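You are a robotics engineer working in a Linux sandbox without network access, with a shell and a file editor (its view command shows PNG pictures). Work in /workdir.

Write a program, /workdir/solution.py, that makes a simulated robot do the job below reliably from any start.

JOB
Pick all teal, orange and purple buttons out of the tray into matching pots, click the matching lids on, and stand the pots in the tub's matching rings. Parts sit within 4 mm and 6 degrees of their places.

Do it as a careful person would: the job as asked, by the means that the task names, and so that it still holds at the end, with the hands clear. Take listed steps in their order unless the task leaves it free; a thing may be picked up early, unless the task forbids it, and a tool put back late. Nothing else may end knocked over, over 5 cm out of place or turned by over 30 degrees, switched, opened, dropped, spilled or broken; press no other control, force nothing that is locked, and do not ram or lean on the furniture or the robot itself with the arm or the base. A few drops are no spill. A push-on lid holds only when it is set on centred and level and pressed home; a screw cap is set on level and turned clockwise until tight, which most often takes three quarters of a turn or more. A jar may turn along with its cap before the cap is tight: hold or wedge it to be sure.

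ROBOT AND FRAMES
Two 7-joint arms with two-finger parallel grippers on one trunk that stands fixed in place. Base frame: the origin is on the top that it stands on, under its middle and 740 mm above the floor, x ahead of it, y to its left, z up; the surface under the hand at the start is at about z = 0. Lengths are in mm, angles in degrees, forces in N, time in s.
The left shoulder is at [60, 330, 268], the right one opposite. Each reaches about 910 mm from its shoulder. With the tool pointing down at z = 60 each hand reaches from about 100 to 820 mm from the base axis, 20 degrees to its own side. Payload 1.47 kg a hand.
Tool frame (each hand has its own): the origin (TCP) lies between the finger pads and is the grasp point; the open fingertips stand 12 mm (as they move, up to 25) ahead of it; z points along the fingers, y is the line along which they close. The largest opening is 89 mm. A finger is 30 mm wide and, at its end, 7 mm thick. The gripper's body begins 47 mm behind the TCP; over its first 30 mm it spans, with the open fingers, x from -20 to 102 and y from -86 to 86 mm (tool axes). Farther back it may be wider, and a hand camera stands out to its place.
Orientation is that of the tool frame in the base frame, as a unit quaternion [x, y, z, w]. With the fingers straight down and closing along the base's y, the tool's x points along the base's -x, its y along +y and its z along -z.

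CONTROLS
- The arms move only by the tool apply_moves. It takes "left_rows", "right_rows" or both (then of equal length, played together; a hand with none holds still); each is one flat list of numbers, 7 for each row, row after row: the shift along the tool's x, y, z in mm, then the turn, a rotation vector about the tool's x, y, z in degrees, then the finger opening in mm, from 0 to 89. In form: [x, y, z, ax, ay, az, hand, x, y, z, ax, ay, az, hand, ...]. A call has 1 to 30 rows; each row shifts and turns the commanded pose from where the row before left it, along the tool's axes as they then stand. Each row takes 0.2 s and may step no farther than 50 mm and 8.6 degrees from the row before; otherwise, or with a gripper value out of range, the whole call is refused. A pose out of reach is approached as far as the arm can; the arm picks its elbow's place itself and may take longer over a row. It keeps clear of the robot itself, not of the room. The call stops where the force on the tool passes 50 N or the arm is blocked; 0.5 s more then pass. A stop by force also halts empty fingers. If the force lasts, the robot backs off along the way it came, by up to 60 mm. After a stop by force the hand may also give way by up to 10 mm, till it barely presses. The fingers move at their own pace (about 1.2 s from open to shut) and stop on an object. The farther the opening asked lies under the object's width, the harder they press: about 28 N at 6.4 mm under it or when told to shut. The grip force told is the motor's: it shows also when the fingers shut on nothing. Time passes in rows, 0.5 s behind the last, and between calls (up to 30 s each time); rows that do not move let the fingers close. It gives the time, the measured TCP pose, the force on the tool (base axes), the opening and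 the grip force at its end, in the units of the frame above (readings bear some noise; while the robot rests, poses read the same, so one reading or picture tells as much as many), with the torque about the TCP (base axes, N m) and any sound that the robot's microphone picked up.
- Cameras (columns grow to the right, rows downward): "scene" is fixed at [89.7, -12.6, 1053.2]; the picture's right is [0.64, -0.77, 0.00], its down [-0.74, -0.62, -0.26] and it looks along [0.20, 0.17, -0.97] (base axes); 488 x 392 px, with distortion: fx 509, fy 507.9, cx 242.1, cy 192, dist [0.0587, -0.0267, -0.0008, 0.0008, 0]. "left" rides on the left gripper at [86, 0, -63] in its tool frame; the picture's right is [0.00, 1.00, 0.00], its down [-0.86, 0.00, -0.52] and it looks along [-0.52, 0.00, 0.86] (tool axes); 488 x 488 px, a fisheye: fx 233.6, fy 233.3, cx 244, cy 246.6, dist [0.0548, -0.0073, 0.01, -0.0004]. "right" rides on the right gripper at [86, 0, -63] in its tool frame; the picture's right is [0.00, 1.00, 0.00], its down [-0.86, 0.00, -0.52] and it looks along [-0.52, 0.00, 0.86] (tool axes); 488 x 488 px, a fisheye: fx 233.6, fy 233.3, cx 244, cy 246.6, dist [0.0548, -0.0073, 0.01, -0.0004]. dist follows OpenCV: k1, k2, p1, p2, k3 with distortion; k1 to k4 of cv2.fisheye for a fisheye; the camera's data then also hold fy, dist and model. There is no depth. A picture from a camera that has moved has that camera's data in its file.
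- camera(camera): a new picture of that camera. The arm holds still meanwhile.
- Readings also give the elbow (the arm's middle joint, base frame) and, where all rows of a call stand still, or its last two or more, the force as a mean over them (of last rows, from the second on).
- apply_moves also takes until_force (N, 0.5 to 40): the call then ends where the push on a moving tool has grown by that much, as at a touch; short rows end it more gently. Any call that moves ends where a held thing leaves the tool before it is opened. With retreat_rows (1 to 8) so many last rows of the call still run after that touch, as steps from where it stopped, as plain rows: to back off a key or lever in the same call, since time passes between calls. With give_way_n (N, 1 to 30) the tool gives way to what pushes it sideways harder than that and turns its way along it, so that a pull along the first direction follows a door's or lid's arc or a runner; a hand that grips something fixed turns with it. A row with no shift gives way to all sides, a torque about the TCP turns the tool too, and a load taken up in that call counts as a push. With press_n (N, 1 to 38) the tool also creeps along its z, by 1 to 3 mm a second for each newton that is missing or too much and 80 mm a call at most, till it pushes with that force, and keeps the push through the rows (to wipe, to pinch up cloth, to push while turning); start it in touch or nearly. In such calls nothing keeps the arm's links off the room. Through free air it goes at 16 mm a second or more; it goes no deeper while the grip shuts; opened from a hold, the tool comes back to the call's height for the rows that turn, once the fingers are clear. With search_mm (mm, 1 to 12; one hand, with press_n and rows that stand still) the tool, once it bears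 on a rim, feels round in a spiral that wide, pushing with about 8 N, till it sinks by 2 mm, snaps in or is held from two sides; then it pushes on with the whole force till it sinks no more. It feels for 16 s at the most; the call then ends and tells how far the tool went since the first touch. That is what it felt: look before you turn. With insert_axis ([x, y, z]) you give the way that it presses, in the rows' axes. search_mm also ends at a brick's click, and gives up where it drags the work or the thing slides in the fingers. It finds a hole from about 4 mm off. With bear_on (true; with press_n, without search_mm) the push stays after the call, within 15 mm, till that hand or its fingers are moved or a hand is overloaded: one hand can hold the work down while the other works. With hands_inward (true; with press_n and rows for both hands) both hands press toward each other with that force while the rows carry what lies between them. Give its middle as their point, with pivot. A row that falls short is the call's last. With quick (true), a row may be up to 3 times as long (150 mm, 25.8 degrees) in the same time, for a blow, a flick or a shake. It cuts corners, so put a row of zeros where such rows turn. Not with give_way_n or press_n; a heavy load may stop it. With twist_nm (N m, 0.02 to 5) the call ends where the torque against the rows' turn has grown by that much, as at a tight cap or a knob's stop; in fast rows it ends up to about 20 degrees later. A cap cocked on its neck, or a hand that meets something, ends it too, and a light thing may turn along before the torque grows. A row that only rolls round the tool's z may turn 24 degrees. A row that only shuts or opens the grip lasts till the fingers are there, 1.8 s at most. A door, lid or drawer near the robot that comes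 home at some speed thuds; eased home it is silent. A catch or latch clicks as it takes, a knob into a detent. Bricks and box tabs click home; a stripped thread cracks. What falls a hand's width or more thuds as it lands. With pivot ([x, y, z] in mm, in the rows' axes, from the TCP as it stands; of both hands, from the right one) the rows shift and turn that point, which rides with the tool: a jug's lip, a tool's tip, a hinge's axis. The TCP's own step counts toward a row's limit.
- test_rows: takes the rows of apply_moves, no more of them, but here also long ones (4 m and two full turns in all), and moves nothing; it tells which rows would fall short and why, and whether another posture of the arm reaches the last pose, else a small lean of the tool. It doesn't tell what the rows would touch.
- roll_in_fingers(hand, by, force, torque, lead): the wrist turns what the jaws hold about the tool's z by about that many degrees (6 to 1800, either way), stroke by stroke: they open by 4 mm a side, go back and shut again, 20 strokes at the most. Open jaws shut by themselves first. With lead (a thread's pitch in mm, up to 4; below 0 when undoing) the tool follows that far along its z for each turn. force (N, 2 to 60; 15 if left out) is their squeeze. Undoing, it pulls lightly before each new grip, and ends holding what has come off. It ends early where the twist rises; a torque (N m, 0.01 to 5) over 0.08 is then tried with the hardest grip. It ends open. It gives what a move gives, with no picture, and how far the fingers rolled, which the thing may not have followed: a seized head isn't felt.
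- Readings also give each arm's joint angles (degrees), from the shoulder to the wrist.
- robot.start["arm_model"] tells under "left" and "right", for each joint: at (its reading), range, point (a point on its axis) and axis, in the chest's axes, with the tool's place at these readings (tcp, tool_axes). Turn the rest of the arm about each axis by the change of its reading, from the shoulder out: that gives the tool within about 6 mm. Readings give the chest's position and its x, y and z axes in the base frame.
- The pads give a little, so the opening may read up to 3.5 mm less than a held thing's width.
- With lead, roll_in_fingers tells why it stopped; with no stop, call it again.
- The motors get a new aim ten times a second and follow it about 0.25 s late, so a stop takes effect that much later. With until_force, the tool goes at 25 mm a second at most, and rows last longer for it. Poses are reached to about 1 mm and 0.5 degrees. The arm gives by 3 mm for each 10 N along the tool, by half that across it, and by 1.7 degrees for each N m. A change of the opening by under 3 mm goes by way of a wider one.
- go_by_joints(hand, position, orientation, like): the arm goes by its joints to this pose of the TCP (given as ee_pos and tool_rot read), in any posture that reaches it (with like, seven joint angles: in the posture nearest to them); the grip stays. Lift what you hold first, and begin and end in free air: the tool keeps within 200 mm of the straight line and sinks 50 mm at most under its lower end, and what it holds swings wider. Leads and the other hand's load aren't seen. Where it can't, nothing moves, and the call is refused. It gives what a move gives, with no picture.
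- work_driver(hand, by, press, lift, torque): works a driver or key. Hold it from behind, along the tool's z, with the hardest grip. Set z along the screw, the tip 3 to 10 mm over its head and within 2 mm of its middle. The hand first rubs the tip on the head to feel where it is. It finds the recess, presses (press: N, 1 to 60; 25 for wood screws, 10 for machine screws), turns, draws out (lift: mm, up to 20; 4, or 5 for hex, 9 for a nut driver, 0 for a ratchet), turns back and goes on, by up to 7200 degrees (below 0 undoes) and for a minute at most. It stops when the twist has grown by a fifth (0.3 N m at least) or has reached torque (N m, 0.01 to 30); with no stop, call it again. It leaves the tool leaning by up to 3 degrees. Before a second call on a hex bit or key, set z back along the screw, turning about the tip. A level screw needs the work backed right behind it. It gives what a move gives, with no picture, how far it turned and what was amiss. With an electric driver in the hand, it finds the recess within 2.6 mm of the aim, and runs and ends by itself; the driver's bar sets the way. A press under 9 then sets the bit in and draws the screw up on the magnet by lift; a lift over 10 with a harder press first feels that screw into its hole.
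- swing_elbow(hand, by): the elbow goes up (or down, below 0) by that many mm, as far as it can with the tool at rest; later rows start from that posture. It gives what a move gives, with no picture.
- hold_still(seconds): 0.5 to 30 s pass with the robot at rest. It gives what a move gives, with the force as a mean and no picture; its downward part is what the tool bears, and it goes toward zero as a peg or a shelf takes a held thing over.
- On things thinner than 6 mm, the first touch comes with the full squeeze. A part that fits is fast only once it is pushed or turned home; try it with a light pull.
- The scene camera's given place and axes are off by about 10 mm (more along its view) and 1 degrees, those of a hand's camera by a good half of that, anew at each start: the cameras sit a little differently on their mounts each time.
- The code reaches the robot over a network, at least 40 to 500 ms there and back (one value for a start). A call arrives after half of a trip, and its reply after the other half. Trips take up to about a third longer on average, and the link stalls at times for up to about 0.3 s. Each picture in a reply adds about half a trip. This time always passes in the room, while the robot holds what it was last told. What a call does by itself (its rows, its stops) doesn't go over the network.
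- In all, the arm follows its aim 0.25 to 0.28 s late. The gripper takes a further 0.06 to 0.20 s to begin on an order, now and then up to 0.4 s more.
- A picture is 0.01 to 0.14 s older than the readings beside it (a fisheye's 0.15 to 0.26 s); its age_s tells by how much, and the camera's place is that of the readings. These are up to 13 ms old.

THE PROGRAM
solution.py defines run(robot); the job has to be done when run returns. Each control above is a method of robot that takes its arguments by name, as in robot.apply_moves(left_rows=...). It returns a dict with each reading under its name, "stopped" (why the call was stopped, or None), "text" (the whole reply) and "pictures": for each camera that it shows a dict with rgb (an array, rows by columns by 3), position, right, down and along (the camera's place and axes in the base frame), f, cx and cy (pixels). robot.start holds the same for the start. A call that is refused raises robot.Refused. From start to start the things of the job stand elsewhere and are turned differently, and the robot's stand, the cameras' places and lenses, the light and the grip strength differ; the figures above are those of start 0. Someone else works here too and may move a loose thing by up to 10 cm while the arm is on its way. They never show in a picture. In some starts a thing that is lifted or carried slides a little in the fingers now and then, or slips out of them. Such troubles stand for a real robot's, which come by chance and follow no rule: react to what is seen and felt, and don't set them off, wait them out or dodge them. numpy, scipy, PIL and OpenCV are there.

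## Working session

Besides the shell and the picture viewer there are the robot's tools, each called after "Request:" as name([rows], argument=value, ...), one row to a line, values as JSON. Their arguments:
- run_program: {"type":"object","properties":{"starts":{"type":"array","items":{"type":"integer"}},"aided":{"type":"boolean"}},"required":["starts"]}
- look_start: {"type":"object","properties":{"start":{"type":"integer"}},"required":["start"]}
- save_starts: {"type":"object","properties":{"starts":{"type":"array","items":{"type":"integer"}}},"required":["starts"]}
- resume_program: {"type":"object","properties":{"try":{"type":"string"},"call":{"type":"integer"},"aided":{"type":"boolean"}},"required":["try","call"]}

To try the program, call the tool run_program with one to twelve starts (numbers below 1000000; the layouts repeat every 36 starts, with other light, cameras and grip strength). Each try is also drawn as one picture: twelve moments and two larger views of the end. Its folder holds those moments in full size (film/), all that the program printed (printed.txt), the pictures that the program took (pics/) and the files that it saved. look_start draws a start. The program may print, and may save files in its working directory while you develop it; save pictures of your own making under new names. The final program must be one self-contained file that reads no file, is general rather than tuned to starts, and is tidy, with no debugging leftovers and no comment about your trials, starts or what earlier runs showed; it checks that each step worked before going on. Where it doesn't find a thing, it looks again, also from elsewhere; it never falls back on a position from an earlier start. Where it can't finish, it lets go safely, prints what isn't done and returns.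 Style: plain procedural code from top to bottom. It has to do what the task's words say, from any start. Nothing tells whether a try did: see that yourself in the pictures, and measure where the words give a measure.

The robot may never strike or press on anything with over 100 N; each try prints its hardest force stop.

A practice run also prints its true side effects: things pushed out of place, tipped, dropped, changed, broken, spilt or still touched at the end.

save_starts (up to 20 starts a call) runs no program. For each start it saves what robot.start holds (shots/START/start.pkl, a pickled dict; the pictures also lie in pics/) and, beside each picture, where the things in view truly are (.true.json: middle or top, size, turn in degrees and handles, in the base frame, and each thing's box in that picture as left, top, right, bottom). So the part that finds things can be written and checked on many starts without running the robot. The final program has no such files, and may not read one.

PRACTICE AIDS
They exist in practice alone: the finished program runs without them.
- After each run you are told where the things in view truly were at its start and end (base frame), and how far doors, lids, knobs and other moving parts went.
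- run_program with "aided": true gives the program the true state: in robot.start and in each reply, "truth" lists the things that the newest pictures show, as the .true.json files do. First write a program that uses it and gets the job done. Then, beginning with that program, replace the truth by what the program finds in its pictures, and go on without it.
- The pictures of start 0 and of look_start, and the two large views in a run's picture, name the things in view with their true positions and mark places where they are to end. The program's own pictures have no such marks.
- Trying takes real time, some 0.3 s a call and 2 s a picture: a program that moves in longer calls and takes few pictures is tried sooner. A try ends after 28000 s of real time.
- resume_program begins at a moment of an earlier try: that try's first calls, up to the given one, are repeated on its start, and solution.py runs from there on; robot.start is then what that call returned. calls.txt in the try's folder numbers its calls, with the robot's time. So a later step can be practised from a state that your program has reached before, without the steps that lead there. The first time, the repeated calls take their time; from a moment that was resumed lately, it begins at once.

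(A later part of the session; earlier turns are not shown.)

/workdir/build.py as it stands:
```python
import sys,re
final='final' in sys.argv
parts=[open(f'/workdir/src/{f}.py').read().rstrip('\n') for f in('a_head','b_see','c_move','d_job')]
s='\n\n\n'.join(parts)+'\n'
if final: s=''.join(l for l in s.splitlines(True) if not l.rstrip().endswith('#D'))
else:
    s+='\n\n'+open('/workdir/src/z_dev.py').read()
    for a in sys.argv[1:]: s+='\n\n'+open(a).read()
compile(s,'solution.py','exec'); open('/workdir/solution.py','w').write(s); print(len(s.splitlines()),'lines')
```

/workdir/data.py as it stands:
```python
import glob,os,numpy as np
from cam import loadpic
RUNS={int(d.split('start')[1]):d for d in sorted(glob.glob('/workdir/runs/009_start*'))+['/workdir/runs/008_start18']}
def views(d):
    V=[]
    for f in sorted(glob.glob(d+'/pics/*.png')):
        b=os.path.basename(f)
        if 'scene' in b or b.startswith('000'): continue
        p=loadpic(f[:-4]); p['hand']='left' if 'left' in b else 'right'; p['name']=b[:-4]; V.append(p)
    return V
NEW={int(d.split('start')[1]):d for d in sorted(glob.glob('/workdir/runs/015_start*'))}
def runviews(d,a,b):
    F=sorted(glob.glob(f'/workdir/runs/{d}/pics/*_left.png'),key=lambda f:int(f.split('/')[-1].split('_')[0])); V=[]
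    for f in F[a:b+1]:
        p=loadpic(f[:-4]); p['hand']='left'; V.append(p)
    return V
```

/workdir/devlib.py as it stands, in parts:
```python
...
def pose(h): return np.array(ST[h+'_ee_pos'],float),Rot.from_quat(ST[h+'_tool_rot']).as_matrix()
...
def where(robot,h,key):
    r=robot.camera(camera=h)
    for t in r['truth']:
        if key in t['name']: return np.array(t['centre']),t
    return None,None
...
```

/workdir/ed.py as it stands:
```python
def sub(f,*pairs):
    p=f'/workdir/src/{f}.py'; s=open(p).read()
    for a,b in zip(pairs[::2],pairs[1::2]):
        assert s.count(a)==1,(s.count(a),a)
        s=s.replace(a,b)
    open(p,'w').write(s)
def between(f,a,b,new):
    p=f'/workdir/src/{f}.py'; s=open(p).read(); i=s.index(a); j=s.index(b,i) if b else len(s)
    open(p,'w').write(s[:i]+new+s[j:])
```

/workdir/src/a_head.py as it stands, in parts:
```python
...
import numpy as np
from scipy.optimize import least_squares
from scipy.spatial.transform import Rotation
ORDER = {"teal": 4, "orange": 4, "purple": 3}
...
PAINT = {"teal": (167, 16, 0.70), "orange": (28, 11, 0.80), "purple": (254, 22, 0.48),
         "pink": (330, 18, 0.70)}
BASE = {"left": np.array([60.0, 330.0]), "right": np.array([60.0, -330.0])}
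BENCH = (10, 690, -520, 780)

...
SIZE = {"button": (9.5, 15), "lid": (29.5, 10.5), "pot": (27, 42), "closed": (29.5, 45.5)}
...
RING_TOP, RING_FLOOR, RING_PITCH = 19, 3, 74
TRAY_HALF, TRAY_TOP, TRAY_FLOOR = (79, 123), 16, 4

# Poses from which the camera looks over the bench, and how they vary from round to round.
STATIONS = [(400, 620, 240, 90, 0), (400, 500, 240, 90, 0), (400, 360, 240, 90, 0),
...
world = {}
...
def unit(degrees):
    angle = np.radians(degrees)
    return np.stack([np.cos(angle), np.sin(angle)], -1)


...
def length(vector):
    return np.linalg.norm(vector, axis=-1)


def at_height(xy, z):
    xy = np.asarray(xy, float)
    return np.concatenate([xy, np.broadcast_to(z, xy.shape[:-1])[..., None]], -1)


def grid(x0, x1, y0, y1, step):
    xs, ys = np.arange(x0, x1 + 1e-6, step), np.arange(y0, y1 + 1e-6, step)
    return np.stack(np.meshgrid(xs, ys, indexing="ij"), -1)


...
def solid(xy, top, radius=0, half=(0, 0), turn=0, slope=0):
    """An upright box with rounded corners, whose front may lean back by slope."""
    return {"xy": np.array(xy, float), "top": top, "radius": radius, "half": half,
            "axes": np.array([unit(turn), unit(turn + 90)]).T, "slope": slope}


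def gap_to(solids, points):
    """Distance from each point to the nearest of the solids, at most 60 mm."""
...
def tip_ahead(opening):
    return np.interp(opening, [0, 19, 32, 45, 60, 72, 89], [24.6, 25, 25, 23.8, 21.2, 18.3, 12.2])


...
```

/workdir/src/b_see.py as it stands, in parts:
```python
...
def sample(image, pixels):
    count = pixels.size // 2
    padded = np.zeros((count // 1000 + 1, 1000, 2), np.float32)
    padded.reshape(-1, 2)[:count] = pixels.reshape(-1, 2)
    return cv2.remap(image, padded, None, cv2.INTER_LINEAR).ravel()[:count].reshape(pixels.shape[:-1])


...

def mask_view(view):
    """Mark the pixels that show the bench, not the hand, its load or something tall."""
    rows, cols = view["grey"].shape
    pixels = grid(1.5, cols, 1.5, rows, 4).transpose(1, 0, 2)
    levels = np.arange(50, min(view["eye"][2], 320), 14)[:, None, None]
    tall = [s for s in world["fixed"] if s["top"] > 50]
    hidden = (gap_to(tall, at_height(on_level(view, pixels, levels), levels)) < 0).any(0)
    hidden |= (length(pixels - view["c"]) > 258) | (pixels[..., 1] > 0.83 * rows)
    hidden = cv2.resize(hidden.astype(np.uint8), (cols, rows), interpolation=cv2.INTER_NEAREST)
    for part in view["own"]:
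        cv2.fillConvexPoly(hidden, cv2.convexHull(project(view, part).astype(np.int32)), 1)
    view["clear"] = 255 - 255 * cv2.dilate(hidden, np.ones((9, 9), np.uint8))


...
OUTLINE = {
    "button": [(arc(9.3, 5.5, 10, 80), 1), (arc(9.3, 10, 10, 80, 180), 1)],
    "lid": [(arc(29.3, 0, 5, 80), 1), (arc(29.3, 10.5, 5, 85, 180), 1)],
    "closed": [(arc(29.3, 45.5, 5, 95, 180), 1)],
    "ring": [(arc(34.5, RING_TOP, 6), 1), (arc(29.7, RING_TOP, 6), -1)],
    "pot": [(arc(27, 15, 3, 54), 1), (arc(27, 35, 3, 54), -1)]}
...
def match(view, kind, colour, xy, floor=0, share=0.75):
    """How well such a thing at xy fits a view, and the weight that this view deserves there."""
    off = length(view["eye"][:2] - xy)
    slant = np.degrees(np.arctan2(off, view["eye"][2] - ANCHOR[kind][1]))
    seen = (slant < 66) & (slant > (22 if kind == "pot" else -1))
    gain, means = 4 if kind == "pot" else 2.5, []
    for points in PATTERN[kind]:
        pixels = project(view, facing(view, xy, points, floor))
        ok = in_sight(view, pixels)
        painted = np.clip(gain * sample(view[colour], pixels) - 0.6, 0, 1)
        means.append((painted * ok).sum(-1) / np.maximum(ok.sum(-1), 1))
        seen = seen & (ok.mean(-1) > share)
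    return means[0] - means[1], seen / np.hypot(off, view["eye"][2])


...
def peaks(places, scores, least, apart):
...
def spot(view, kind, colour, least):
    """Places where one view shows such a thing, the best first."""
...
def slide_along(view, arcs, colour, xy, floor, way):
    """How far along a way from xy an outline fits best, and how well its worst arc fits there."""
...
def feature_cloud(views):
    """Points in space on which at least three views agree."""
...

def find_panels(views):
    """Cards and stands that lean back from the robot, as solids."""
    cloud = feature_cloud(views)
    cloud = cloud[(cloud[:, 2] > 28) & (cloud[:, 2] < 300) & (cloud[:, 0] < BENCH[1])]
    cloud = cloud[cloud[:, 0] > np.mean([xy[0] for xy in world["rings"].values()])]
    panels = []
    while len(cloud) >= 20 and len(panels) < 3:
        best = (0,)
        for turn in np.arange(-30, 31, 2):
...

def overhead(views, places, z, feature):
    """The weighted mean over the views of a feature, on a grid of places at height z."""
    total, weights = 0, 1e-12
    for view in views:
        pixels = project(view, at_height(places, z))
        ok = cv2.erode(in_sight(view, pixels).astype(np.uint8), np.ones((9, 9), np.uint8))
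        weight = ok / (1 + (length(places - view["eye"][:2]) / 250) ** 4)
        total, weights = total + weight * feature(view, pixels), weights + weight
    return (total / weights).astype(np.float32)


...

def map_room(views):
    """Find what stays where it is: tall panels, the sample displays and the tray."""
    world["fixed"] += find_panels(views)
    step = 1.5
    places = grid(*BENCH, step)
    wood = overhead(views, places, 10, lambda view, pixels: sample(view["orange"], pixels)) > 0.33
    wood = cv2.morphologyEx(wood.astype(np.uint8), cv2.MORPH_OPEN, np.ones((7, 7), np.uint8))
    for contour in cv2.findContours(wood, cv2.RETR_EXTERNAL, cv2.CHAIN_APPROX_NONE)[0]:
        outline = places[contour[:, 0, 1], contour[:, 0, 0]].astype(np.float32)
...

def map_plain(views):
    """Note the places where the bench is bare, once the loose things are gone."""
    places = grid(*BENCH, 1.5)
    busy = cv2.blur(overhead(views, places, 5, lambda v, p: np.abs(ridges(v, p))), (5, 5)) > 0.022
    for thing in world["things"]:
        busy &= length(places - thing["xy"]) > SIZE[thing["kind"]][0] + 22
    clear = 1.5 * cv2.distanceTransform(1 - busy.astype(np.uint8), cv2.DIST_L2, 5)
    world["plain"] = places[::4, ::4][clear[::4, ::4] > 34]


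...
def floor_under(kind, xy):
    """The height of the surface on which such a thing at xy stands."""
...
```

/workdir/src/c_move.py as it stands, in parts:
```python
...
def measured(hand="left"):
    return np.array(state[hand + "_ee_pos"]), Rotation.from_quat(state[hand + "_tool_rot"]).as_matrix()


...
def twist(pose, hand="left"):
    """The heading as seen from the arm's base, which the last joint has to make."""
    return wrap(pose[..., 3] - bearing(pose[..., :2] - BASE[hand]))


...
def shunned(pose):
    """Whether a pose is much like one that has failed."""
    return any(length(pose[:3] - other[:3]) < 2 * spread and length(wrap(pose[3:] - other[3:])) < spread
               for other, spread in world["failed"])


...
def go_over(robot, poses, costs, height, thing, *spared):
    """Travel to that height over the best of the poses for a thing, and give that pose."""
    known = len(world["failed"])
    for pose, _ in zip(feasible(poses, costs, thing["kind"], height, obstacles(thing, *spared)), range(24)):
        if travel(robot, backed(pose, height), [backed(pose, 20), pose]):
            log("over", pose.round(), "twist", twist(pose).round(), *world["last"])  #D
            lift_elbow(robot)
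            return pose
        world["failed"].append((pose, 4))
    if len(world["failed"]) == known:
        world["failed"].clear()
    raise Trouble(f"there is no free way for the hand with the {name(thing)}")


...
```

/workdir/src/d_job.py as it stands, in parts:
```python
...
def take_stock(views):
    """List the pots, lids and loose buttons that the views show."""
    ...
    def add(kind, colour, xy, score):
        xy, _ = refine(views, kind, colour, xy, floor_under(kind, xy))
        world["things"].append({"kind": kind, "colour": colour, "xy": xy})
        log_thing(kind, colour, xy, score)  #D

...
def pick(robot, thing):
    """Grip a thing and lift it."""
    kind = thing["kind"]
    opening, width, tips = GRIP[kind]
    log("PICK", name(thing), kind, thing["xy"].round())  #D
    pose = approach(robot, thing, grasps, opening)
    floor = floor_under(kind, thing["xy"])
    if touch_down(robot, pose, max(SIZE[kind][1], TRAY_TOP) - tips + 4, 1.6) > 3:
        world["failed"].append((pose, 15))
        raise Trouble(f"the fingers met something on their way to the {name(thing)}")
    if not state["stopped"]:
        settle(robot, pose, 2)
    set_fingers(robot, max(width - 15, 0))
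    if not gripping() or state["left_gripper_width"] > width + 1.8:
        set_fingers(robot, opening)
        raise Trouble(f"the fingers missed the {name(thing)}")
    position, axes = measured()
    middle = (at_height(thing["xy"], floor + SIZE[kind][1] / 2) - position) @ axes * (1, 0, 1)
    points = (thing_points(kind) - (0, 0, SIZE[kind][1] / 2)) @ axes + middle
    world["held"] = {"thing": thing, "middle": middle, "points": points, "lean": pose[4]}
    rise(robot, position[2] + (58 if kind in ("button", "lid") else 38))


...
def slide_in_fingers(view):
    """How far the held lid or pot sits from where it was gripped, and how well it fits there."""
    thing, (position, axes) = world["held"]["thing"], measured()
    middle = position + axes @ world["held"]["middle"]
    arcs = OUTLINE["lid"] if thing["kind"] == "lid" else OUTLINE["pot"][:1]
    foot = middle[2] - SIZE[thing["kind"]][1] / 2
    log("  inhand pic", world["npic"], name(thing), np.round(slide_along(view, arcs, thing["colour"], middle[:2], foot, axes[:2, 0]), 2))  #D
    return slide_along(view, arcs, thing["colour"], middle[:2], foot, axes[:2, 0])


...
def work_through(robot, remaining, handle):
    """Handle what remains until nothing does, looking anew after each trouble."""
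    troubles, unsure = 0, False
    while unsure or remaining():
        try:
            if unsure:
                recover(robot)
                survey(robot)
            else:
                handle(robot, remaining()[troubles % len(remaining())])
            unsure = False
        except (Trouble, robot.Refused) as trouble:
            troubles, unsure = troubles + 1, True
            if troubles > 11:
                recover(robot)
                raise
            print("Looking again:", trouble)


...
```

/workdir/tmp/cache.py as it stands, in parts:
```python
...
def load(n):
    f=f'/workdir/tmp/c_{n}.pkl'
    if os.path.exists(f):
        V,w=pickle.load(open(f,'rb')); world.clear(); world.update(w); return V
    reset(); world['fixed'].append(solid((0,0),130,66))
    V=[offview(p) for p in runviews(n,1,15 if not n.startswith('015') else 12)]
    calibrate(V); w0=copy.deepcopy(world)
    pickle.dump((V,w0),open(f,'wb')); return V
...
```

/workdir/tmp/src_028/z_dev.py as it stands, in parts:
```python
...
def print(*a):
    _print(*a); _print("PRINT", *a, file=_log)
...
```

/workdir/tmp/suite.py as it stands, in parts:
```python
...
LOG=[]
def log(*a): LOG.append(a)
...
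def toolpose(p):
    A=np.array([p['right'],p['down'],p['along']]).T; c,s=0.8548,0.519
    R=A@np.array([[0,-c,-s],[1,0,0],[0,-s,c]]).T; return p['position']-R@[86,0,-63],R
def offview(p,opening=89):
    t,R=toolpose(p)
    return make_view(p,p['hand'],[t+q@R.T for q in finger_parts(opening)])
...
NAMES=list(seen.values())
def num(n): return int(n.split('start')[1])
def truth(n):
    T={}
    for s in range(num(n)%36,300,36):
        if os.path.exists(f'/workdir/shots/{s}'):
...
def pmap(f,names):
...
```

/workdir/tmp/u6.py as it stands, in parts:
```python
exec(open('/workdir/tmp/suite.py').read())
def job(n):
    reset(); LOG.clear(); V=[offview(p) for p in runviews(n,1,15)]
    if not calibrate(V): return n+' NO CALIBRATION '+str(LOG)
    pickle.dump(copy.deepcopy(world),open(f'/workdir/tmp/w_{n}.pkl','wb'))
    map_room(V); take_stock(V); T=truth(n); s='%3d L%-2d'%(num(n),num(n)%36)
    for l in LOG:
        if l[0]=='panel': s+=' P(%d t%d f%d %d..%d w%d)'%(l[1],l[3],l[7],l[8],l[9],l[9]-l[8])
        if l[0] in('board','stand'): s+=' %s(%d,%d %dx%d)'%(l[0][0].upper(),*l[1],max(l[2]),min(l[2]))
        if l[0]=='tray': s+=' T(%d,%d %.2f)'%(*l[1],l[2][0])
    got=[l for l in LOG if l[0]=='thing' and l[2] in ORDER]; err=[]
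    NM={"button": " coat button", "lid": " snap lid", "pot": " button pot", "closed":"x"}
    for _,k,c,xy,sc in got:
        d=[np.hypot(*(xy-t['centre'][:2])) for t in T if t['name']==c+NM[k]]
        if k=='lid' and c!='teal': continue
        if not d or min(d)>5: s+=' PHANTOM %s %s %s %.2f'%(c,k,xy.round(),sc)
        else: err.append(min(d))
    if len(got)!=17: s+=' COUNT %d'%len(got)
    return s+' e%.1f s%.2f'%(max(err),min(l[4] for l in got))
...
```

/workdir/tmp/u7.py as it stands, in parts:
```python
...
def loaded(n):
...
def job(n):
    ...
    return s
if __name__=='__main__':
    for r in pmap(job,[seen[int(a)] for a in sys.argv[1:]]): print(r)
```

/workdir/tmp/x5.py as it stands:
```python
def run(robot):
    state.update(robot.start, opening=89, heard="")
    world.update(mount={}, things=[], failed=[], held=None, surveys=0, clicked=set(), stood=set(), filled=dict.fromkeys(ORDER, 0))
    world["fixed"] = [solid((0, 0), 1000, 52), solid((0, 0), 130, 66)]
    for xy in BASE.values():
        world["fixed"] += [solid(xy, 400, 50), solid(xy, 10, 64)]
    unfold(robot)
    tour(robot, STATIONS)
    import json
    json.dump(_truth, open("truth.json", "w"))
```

```bash
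cd /workdir && cat > tmp/e30.py <<'EOF'
from ed import *
between('b_see','def find_panels(views):','def overhead(','''def find_card(views):
    """The instruction card that leans back behind the tub, as a list of solids."""
    cloud = feature_cloud(views)
    cloud = cloud[(cloud[:, 2] > 28) & (cloud[:, 2] < 300) & (cloud[:, 0] < BENCH[1])]
    cloud = cloud[cloud[:, 0] > np.mean([xy[0] for xy in world["rings"].values()])]
    if len(cloud) < 40:
        return []
    best = (0,)
    for turn, slope in product(np.arange(-30, 31, 2), np.arange(0.1, 0.7, 0.04)):
        foot = np.sort(cloud[:, :2] @ unit(turn) - slope * cloud[:, 2])
        count = np.searchsorted(foot, foot + 8) - np.arange(len(foot))
        best = max(best, (count.max() - abs(turn) / 10, turn, slope, foot[count.argmax()] + 4))
    _, turn, slope, foot = best
    on_card = np.abs(cloud[:, :2] @ unit(turn) - slope * cloud[:, 2] - foot) < 5
    inside = np.median(cloud[on_card, :2] @ unit(turn + 90))
    # Its upright lines tell where it begins.
    face = grid(25, 150, inside - 400, inside + 400, 1)
    places = (foot + slope * face[..., :1]) * unit(turn) + face[..., 1:] * unit(turn + 90)
    shade = minimum_filter1d(np.median(overhead(views, places, face[..., 0], ridges), 0), 5)
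    right = face[0, np.argmin(sum(shade[line:line + 380] for line in CARD_LINES)), 1]
    middle = (foot + 95) * unit(turn) + (right + CARD_WIDTH / 2) * unit(turn + 90)
    log("panel", on_card.sum(), "turn", turn, "slope", round(slope, 2), "foot", round(foot), round(right), round(right + CARD_WIDTH))  #D
    return [solid(middle, 280, 0, (100, CARD_WIDTH / 2 + 7), turn, slope)]


''')
between('b_see','def map_room(views):','def map_plain(','''def find_displays(views):
    """The wooden sample blocks and stands, as solids."""
    places = grid(*BENCH, 1.5)
    painted = [overhead(views, places, 10, lambda view, pixels: sample(view[colour], pixels)) > 0.33
               for colour in PAINT]
    # Wood passes for orange; the samples on it join its parts.
    blobs, wood = (cv2.morphologyEx(mask.astype(np.uint8), cv2.MORPH_OPEN, np.ones((7, 7), np.uint8))
                   for mask in (np.any(painted, 0), painted[list(PAINT).index("orange")]))
    labels = cv2.connectedComponents(blobs)[1]
    solids = []
    for label in np.unique(labels[wood > 0]):
        points = places[(labels == label) & (wood > 0)].astype(np.float32)
        middle, size, turn = cv2.minAreaRect(points)
        deep, wide = np.ptp(points, axis=0)
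        if max(size) > 130 and min(size) > 26:
            solids.append(solid(middle, 24, 2, np.array(size) / 2, turn))
            log("board", np.round(middle), np.round(size), round(turn))  #D
        elif wide > 90 and wide > 3 * deep:
            # A narrow bar is the foot of a sample stand, with a shade card lying before it.
            turn = (turn + 45) % 90 - 45
            solids.append(solid(middle + 88 * unit(turn), 280, 0, (100, wide / 2 + 12), turn, 0.5))
            solids.append(solid(middle - 138 * unit(turn), 15, 2, (108, wide / 2 + 12), turn))
            log("stand", np.round(middle), np.round(size), round(turn))  #D
    return solids


def find_tray(views):
    """The tray, from the bright line of its rim."""
    places = grid(*BENCH, 1.5)
    ridge = overhead(views, places, TRAY_TOP - 1, ridges)
    best = (-1,)
    for turn in np.arange(-90, 90, 1.5):
        rim = solid((0, 0), 99, 10, np.array(TRAY_HALF) - 10, turn)
        kernel = np.abs(gap_to([rim], at_height(grid(-150, 150, -150, 150, 1.5), 0))) < 1.3
        kernel = kernel.astype(np.float32) / kernel.sum()
        fit = cv2.filter2D(ridge, -1, kernel, borderType=cv2.BORDER_CONSTANT)
        best = max(best, (fit.max(), turn, fit.argmax()))
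    log("tray", places.reshape(-1, 2)[best[2]], best[:2])  #D
    return solid(places.reshape(-1, 2)[best[2]], TRAY_TOP, 0, TRAY_HALF, best[1])


def map_room(views):
    """Find what stays where it is: the instruction card, the sample displays and the tray."""
    for find in (find_card, find_displays):
        world["fixed"] += find(views)
        for view in views:
            mask_view(view)
    world["tray"] = find_tray(views)


''')
sub('a_head','from scipy.optimize','from scipy.ndimage import minimum_filter1d\nfrom scipy.optimize',
'''TRAY_HALF, TRAY_TOP, TRAY_FLOOR = (79, 123), 16, 4
''','''TRAY_HALF, TRAY_TOP, TRAY_FLOOR = (79, 123), 16, 4
CARD_WIDTH, CARD_LINES = 424, (0, 111, 211, 312, 411)
''')
EOF
PYTHONPATH=. python3 tmp/e30.py
cat > tmp/u11.py <<'EOF'
exec(open('/workdir/tmp/u7.py').read().split('def job')[0])
def job(n):
    global feature_cloud
    V=loaded(n); feature_cloud=lambda v: pickle.load(open(f'/workdir/tmp/cloud_{n}.pkl','rb'))
    map_room(V); pickle.dump(copy.deepcopy(world),open(f'/workdir/tmp/wm_{n}.pkl','wb'))
    s='%3d L%-2d'%(num(n),num(n)%36)
    for l in LOG:
        if l[0]=='panel': s+=' P(t%d f%d y%d)'%(l[3],l[7],l[8]+l[7]*np.sin(np.radians(l[3])))
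        if l[0] in('board','stand'): s+=' %s(%d,%d %dx%d)'%(l[0][0].upper(),*l[1],max(l[2]),min(l[2]))
        if l[0]=='tray': s+=' T(%d,%d)'%tuple(l[1])
    return s
for r in pmap(job,sorted(NAMES,key=lambda n:num(n)%36)): print(r)
EOF
time python3 tmp/u11.py
```

```text
108 L0  P(t0 f528 y-92) B(344,445 207x100) S(472,649 196x15) T(289,120)
 37 L1  P(t0 f528 y-93) B(346,444 207x100) S(474,649 196x15) T(290,119)
110 L2  P(t0 f528 y-338) B(344,655 208x100) B(345,246 208x100) S(473,450 198x16) T(290,-79)
254 L2  P(t0 f529 y-338) B(345,246 208x100) B(345,654 208x99) S(473,450 198x16) T(290,-79)
 75 L3  P(t0 f527 y-93) B(346,444 207x102) S(474,649 196x15) T(290,120)
 76 L4  P(t2 f523 y-74) B(345,444 208x102) S(473,649 196x16) T(290,120)
292 L4  P(t2 f524 y-74) B(344,445 207x100) S(472,650 195x15) T(289,120)
 77 L5  P(t-2 f512 y-113) B(344,445 207x100) S(473,649 196x16) T(290,120)
 42 L6  P(t-4 f510 y-157) B(345,444 208x102) S(473,649 196x16) T(290,120)
 43 L7  P(t0 f522 y-220) B(344,345 207x100) B(344,742 207x75) S(473,550 198x16) T(289,20)
115 L7  P(t0 f521 y-219) B(344,742 208x75) B(345,345 208x100) S(472,551 198x18) T(289,21)
 80 L8  P(t-2 f512 y-83) B(346,445 207x100) S(474,650 198x16) T(290,120)
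 81 L9  P(t-2 f516 y-179) B(345,445 208x100) S(473,649 196x16) T(289,120)
 46 L10 P(t0 f529 y-91) B(344,445 207x100) S(472,651 196x15) T(289,120)
118 L10 P(t0 f528 y-91) B(345,445 208x100) S(473,650 198x16) T(290,122)
 47 L11 P(t0 f529 y-125) B(344,345 207x100) B(344,742 207x75) S(472,550 198x15) T(289,20)
119 L11 P(t0 f530 y-124) B(345,346 208x99) B(344,742 207x74) S(473,551 198x16) T(290,21)
263 L11 P(t0 f530 y-124) B(346,346 207x100) B(345,742 208x74) S(474,551 198x16) T(290,21)
 84 L12 P(t0 f523 y7) B(344,545 207x102) S(473,715 128x16) T(289,221)
 85 L13 P(t2 f520 y-105) B(346,445 207x100) S(474,650 198x16) T(290,120)
265 L13 P(t2 f520 y-106) B(345,444 208x102) S(473,649 196x16) T(290,120)
 50 L14 P(t0 f529 y-70) B(345,444 208x100) S(473,649 196x16) T(290,120)
230 L14 P(t0 f532 y-69) B(346,445 207x100) S(474,649 196x15) T(290,120)
 87 L15 P(t0 f512 y-98) B(344,445 207x100) S(472,650 198x18) T(289,120)
267 L15 P(t0 f517 y-98) B(346,445 207x100) S(474,650 198x16) T(290,122)
 52 L16 P(t-2 f512 y-121) B(346,445 207x100) S(474,651 196x16) T(290,120)
 88 L16 P(t-2 f512 y-121) B(345,445 208x100) S(474,650 195x15) T(290,122)
268 L16 P(t-2 f514 y-121) B(345,445 208x100) S(473,650 198x16) T(290,122)
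 89 L17 P(t0 f527 y-92) B(345,444 208x102) S(473,649 196x16) T(290,120)
 90 L18 P(t0 f527 y8) B(345,545 207x101) S(473,715 128x16) T(289,221)
 91 L19 P(t0 f531 y-116) B(345,445 208x100) S(473,651 196x16) T(289,122)
235 L19 P(t0 f528 y-115) B(345,445 208x100) S(473,650 198x16) T(289,122)
 92 L20 P(t0 f513 y-58) B(346,445 207x100) S(474,649 196x15) T(290,120)
 93 L21 P(t0 f527 y-91) B(345,445 208x100) S(473,650 198x16) T(290,120)
 94 L22 P(t0 f527 y-42) B(345,495 208x100) S(473,690 178x16) T(289,171)
 95 L23 P(t2 f520 y-183) B(345,444 208x100) S(473,649 196x16) T(289,120)
 60 L24 P(t0 f477 y8) B(294,544 208x100) S(422,715 128x14) T(239,221)
132 L24 P(t0 f477 y8) B(295,544 207x100) S(422,715 127x12) T(239,221)
240 L24 P(t0 f479 y9) B(296,545 208x99) S(423,716 126x14) T(239,221)
 97 L25 P(t-2 f511 y-57) B(345,445 208x100) S(473,650 198x16) T(290,120)
 62 L26 P(t0 f523 y-189) B(346,444 207x100) S(474,649 196x15) T(290,120)
 98 L26 P(t-2 f519 y-186) B(344,444 207x100) S(473,649 196x16) T(289,120)
278 L26 P(t0 f522 y-188) B(346,445 207x100) S(474,649 196x15) T(290,120)
 63 L27 P(t0 f516 y-20) B(345,493 208x100) S(473,690 178x16) T(289,170)
135 L27 P(t0 f516 y-19) B(344,495 208x100) S(471,690 177x16) T(289,170)
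100 L28 P(t-2 f511 y-77) B(345,445 208x100) S(473,651 196x16) T(296,116)
101 L29 P(t0 f526 y-108) B(344,444 207x99) S(473,649 196x16) T(289,120)
138 L30 P(t0 f528 y-92) B(345,444 208x102) S(473,649 196x16) T(290,120)
246 L30 P(t0 f528 y-92) B(346,445 207x100) S(474,650 198x15) T(290,120)
 67 L31 P(t0 f510 y-100) B(344,444 207x100) S(473,649 196x16) T(289,120)
103 L31 P(t0 f510 y-100) B(345,445 208x100) S(473,650 198x16) T(290,120)
 68 L32 P(t0 f528 y-192) B(344,742 208x75) B(345,345 208x100) S(473,550 196x16) T(289,20)
140 L32 P(t0 f528 y-193) B(345,345 208x100) B(345,742 208x73) S(473,550 196x16) T(290,20)
248 L32 P(t0 f525 y-190) B(345,345 208x100) B(345,742 208x74) S(474,550 196x16) T(290,20)
141 L33 P(t0 f527 y-142) B(345,394 208x100) S(473,600 196x16) T(289,71)
142 L34 P(t0 f528 y-91) B(345,445 208x100) S(474,651 196x15) T(290,120)
143 L35 P(t-2 f512 y1) B(345,444 208x102) S(473,649 196x16) T(289,120)
real	4m0.392s
user	7m30.642s
sys	0m22.206s
```

```bash
cd /workdir && cat > tmp/u12.py <<'EOF'
exec(open('/workdir/tmp/suite.py').read())
def mapped(n,a=1):
    world.clear(); world.update(pickle.load(open(f'/workdir/tmp/wm_{n}.pkl','rb'))); LOG.clear()
    return [offview(p) for p in runviews(n,a,a+14)]
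def pw(p): return lambda f,w:(f*w**p).sum(0)/((w**p).sum(0)+1e-40)
def best3(f,w):
    k=np.sort(np.where(w>0,f,-9),0)[-3:]; ok=k>-9; return (k*ok).sum(0)/np.maximum(ok.sum(0),1)
VAR={'p1':pw(1),'p4':pw(4),'p6':pw(6),'b3':best3,'mix':lambda f,w:(pw(4)(f,w)+best3(f,w))/2}
def job(n):
    V=mapped(n); take_stock(V); T=truth(n); out={k:([],[]) for k in VAR}
    solids=world['fixed']+[solid(t['xy'],99,SIZE[t['kind']][0]) for t in world['things'] if t['kind']!='button']
    for c in ORDER:
        seeds=[h for v in V for h in spot(v,'button',c,0.4)]
        seeds=peaks(np.array([x for x,_ in seeds]),np.array([f for _,f in seeds]),0,5)
        xy=np.vstack([x+grid(-4,4,-4,4,2).reshape(-1,2) for x,_ in seeds])
        f,w=np.array([match(v,'button',c,xy,floor_under('button',xy)) for v in V]).swapaxes(0,1)
        tr=[np.array(t['centre'][:2]) for t in T if t['name']==c+' coat button']
        for k,g in VAR.items():
            for p,s in peaks(xy,g(f,w)-0.1*((w>0).sum(0)<2),0.2,14):
                if gap_to(solids,at_height(p,1))>4: out[k][int(min(length(p-t) for t in tr)>7)].append((round(float(s),2),num(n),c[0],*p.astype(int).tolist()))
    return out
if __name__=='__main__':
  R=pmap(job,NAMES)
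  for k in VAR:
    t=sorted(x for r in R for x in r[k][0]); p=sorted(x for r in R for x in r[k][1])
    print(k,len(t),'true',t[:5],'\n    false',p[-5:])
EOF
time python3 tmp/u12.py
```

```text
p1 627 true [(0.57, 67, 't', 270, 258), (0.57, 143, 't', 254, 256), (0.67, 103, 't', 270, 258), (0.73, 142, 't', 280, 366), (0.77, 132, 't', 246, 268)] 
    false [(0.38, 140, 'o', 424, 16), (0.39, 135, 'o', 410, 174), (0.4, 141, 'o', 442, 764), (0.5, 141, 'o', 250, 762), (0.76, 141, 'p', 432, 782)]
p4 627 true [(0.71, 143, 't', 254, 256), (0.75, 67, 't', 268, 256), (0.82, 132, 't', 246, 268), (0.84, 103, 't', 270, 258), (0.86, 142, 't', 280, 366)] 
    false [(0.39, 135, 'o', 410, 174), (0.39, 140, 'o', 424, 16), (0.39, 141, 'o', 442, 764), (0.5, 141, 'o', 246, 762), (0.96, 141, 'p', 432, 782)]
p6 627 true [(0.76, 143, 't', 254, 256), (0.82, 67, 't', 268, 256), (0.84, 132, 't', 246, 268), (0.88, 142, 't', 280, 366), (0.89, 103, 't', 270, 258)] 
    false [(0.4, 84, 'o', 418, 218), (0.4, 93, 'o', 490, 138), (0.4, 135, 'o', 410, 174), (0.52, 141, 'o', 246, 762), (0.99, 141, 'p', 432, 782)]
b3 627 true [(0.95, 132, 'p', 52, 214), (0.99, 143, 't', 342, 204), (0.99, 240, 'p', 52, 214), (1.0, 37, 'o', 206, -14), (1.0, 37, 'o', 268, 338)] 
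    false [(0.66, 91, 'o', 344, 232), (0.67, 265, 'o', 350, -4), (0.76, 230, 'p', 336, -4), (0.81, 75, 'o', 286, 244), (0.87, 37, 'o', 272, -4)]
mix 627 true [(0.85, 143, 't', 254, 254), (0.88, 67, 't', 268, 256), (0.91, 103, 't', 270, 258), (0.91, 132, 't', 246, 268), (0.93, 132, 'p', 52, 214)] 
    false [(0.42, 87, 'o', 418, 118), (0.43, 135, 'o', 410, 174), (0.46, 75, 'o', 288, 244), (0.49, 141, 'o', 248, 762), (0.8, 141, 'p', 432, 782)]
real	3m28.595s
user	6m42.828s
sys	0m5.120s
```

```bash
cd /workdir && cat > tmp/e31.py <<'EOF'
from ed import *
sub('a_head','BENCH = (10, 690, -520, 780)','BENCH = (10, 690, -520, 740)')
sub('b_see',
'''    """The wooden sample blocks and stands, as solids."""
    places = grid(*BENCH, 1.5)
''','''    """The wooden sample blocks and stands, as solids; also those that only reach onto the bench."""
    places = grid(*np.add(BENCH, (0, 0, -60, 60)), 1.5)
''',
'''def mask_view(view):
    """Mark the pixels that show the bench, not the hand, its load or something tall."""
''','''def mask_view(view, solids):
    """Mark the pixels that are hidden neither by the hand and its load nor by the tall solids."""
''',
'tall = [s for s in world["fixed"] if s["top"] > 50]','tall = [s for s in solids if s["top"] > 50]',
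'''    mask_view(view)
    return view''','''    mask_view(view, world["fixed"])
    return view''',
'''            mask_view(view)
''','''            mask_view(view, world["fixed"])
''',
'''    return means[0] - means[1], seen / np.hypot(off, view["eye"][2])
''','''    # Buttons are easily hidden from the side, so for them the steep views count far more.
    weight = (300 / np.hypot(off, view["eye"][2])) ** (6 if kind == "button" else 1)
    return means[0] - means[1], seen * weight
''')
sub('c_move',
'length(pose[:3] - other[:3]) < 2 * spread and','length(pose[:3] - other[:3]) < spread + 5 and',
'''            log("over", pose.round(), "twist", twist(pose).round(), *world["last"])  #D
''','''            log("over", pose.round(), "twist", twist(pose).round(), *world["last"])  #D
            world["trying"] = [(pose.copy(), 25)]
''')
sub('d_job',
'''    thing, (position, axes) = world["held"]["thing"], measured()
    middle = position + axes @ world["held"]["middle"]
''','''    thing, (position, axes) = world["held"]["thing"], measured()
    mask_view(view, [])
    middle = position + axes @ world["held"]["middle"]
''',
'''    mask_view(view)
''','''    mask_view(view, world["fixed"])
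''',
'''        world["failed"].append((pose, 15))
''','',
'''    while unsure or remaining():
        try:
''','''    while unsure or remaining():
        world["trying"] = []
        try:
''',
'''            troubles, unsure = troubles + 1, True
''','''            troubles, unsure = troubles + 1, True
            world["failed"] += world["trying"]
''',
'''    """Handle what remains until nothing does, looking anew after each trouble."""''',
'''    """Handle what remains until nothing does; after trouble, look anew and come from another side."""''')
EOF
PYTHONPATH=. python3 tmp/e31.py && python3 build.py && sed -i 's/world.update(mount={}, things/world.update(mount={}, casts=[], things/' tmp/x5.py
cat > tmp/u13.py <<'EOF'
exec(open('/workdir/tmp/u7.py').read().split('def job')[0])
NM={"button": " coat button", "lid": " snap lid", "pot": " button pot", "closed":"x"}
def job(n):
    global feature_cloud
    V=loaded(n); feature_cloud=lambda v: pickle.load(open(f'/workdir/tmp/cloud_{n}.pkl','rb'))
    map_room(V); pickle.dump(copy.deepcopy(world),open(f'/workdir/tmp/wm_{n}.pkl','wb')); take_stock(V); T=truth(n)
    s='%d:'%num(n)+''.join(l[0][0] for l in LOG if l[0] in('panel','board','stand'))
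    got=[l for l in LOG if l[0]=='thing' and l[2] in ORDER]; err=[]
    for _,k,c,xy,sc in got:
        d=[np.hypot(*(xy-t['centre'][:2])) for t in T if t['name']==c+NM[k]]
        if k=='lid' and c!='teal': continue
        if not d or min(d)>5: s+=' PHANTOM %s %s %s %.2f'%(c,k,xy.round(),sc)
        else: err.append(min(d))
    if len(got)!=17: s+=' COUNT %d'%len(got)
    o=len([l for l in LOG if l[0]=='thing'])-len(got)
    return s+' o%d e%.1f s%.2f'%(o,max(err),min(l[4] for l in got))
print('; '.join(pmap(job,sorted(NAMES,key=lambda n:num(n)%36))))
EOF
time python3 tmp/u13.py
```

```text
1418 lines
108:pbs o4 e1.5 s0.95; 37:pbs o4 e2.1 s0.94; 110:pbbs o4 e1.5 s0.98; 254:pbbs o4 e1.8 s0.98; 75:pbs o4 e2.3 s0.93; 76:pbs o4 e1.4 s0.96; 292:pbs o4 e1.8 s0.95; 77:pbs o4 e2.3 s0.89; 42:pbs o4 e1.3 s0.93; 43:pbbs o4 e1.4 s0.95; 115:pbbs o4 e1.7 s0.97; 80:pbs o4 e1.5 s0.90; 81:pbs o4 e1.6 s0.95; 46:pbs o4 e2.0 s0.90; 118:pbs o4 e1.2 s0.96; 47:pbbs o4 e2.0 s0.93; 119:pbbs o4 e2.3 s0.95; 263:pbbs o4 e2.6 s0.98; 84:pbs o4 e1.1 s0.93; 85:pbs o4 e1.4 s0.97; 265:pbs o4 e2.0 s0.96; 50:pbs o4 e1.5 s0.96; 230:pbs o4 e2.4 s0.92; 87:pbs o4 e1.2 s0.97; 267:pbs o4 e2.2 s0.97; 52:pbs o4 e1.6 s0.94; 88:pbs o4 e1.4 s0.95; 268:pbs o4 e1.2 s0.96; 89:pbs o4 e1.8 s0.93; 90:pbs o4 e1.4 s0.97; 91:pbs o4 e1.4 s0.94; 235:pbs o4 e1.5 s0.92; 92:pbs o4 e1.8 s0.94; 93:pbs o4 e1.2 s0.98; 94:pbs o4 e1.4 s0.92; 95:pbs o4 e1.6 s0.90; 60:pbs o4 e1.3 s0.87; 132:pbs o4 e2.7 s0.83; 240:pbs o4 e1.3 s0.84; 97:pbs o4 e1.5 s0.99; 62:pbs o4 e3.0 s0.91; 98:pbs o4 e2.0 s0.94; 278:pbs o4 e2.4 s0.91; 63:pbs o4 e1.8 s0.94; 135:pbs o4 e1.2 s0.95; 100:pbs o4 e1.2 s0.97; 101:pbs o4 e2.0 s0.95; 138:pbs o4 e1.2 s0.98; 246:pbs o4 e1.9 s0.96; 67:pbs o4 e1.7 s0.82; 103:pbs o4 e1.3 s0.89; 68:pbbs o4 e1.9 s0.92; 140:pbbs o4 e1.9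 s0.92; 248:pbbs o4 e1.4 s0.95; 141:pbs o4 e1.6 s0.98; 142:pbs o4 e1.2 s0.88; 143:pbs o4 e2.4 s0.76
real	5m36.048s
user	10m34.153s
sys	0m23.095s
```

```bash
cd /workdir && cat > tmp/u14.py <<'EOF'
exec(open('/workdir/tmp/suite.py').read())
def job(n):
    w0=pickle.load(open(f'/workdir/tmp/wm_{n}.pkl','rb'))
    F=sorted(glob.glob(f'/workdir/runs/{n}/pics/*_left.json'),key=lambda f:int(f.split('/')[-1].split('_')[0]))
    pos=np.array([json.load(open(f))['position'] for f in F])
    starts=[i for i in range(16,len(F)-14) if pos[i,1]>660 and pos[i,2]>230 and pos[i+1,1]>530 and pos[i+1,2]>230 and pos[i+4,1]<260]
    s='%d:'%num(n)
    for a in starts[-3:]:
        world.clear(); world.update(copy.deepcopy(w0)); LOG.clear(); last=a==len(F)-15
        world.update(clicked=set(ORDER) if last else set(),filled=dict.fromkeys(ORDER,0))
        V=[offview(p) for p in runviews(n,a,a+14)]; take_stock(V)
        got=[l for l in LOG if l[0]=='thing' and l[2] in ORDER]
        s+=' ['+''.join(l[1][0] for l in got)+' %.2f'%min(l[4] for l in got)+''.join(' %s(%d,%d)%.2f'%(l[2][0],*l[3],l[4]) for l in got if l[1]=='button' and l[4]<0.88)+']'
    return s
print('\n'.join(pmap(job,[n for n in NAMES if n[:3] in('027','028')])))
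EOF
time python3 tmp/u14.py
cat > tmp/u15.py <<'EOF'
exec(open('/workdir/tmp/suite.py').read())
n='028_start140'; world.update(pickle.load(open(f'/workdir/tmp/wm_{n}.pkl','rb')))
for i,c in ((115,'teal'),(116,'teal'),(140,'teal'),(133,'orange'),(137,'purple')):
    p=runviews(n,i,i)[0]; v=offview(p,58); t,R=toolpose(p); mask_view(v,[])
    mid=t+R@[0,0,tip_ahead(58.3)+1.2-5.25]
    print(i,np.round(slide_along(v,OUTLINE['lid'],c,mid[:2],mid[2]-5.25,R[:2,0]),2))
EOF
python3 tmp/u15.py
```

```text
85: [lllppp 0.95] [ccc 1.10]
88: [lllpppbbbbbbbbbbb 0.97] [lllppp 0.94] [ccc 1.08]
98: [lllppp 0.93] [ccc 1.10]
100: [lllppp 0.93] [ccc 1.10]
101: [lllppp 0.93] [ccc 1.10]
90: [lllppp 0.97] [ccc 1.10]
91: [lllpppbbbbb 0.92] [lllppp 0.94] [ccc 1.08]
92: [lllppp 0.94] [ccc 1.10]
93: [lllppp 0.93] [ccc 1.10]
94: [lllpppbbbbbbbb 0.94] [lllppp 0.92] [ccc 1.08]
95: [lllppp 0.93] [ccc 1.10]
97: [lllppp 0.96] [ccc 1.10]
108: [lllppp 0.94] [ccc 1.06]
110: [lllppp 0.95] [ccc 1.10]
115: [lllpppbbbbbbbbbbb 0.97] [lllpppbbbbbbbbbbb 0.99]
118: [lllppp 0.94] [ccc 1.10]
119: [lllppp 0.93] [lllppp 0.96] [ccc 1.10]
132: [lllpppbbb 0.83] [lllppp 0.83] [ccc 1.09]
135: [lllppp 0.93] [ccc 1.10]
138: [lllppp 0.96] [ccc 1.10]
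140: [lccp 0.73] [lccp 0.81] [lccp 0.73]
141: [lllpppbbbbbbbbbb 0.96] [lllppp 0.96] [ccc 1.09]
142: [lllppp 0.90] [ccc 1.09]
143: [lllpppbbbbbbbbbbb 0.75 t(255,252)0.75] [lllpppbbbbbbbbbbb 0.80 t(254,252)0.80]
115 [-4.01  0.6 ]
116 [-3.86  0.61]
140 [-0.36  0.43]
133 [-1.07  0.23]
137 [1.33 0.22]
real	2m6.086s
user	3m55.346s
sys	0m3.761s
```

```bash
cd /workdir && python3 build.py && cp -r src tmp/src_035
```

```text
1418 lines
```

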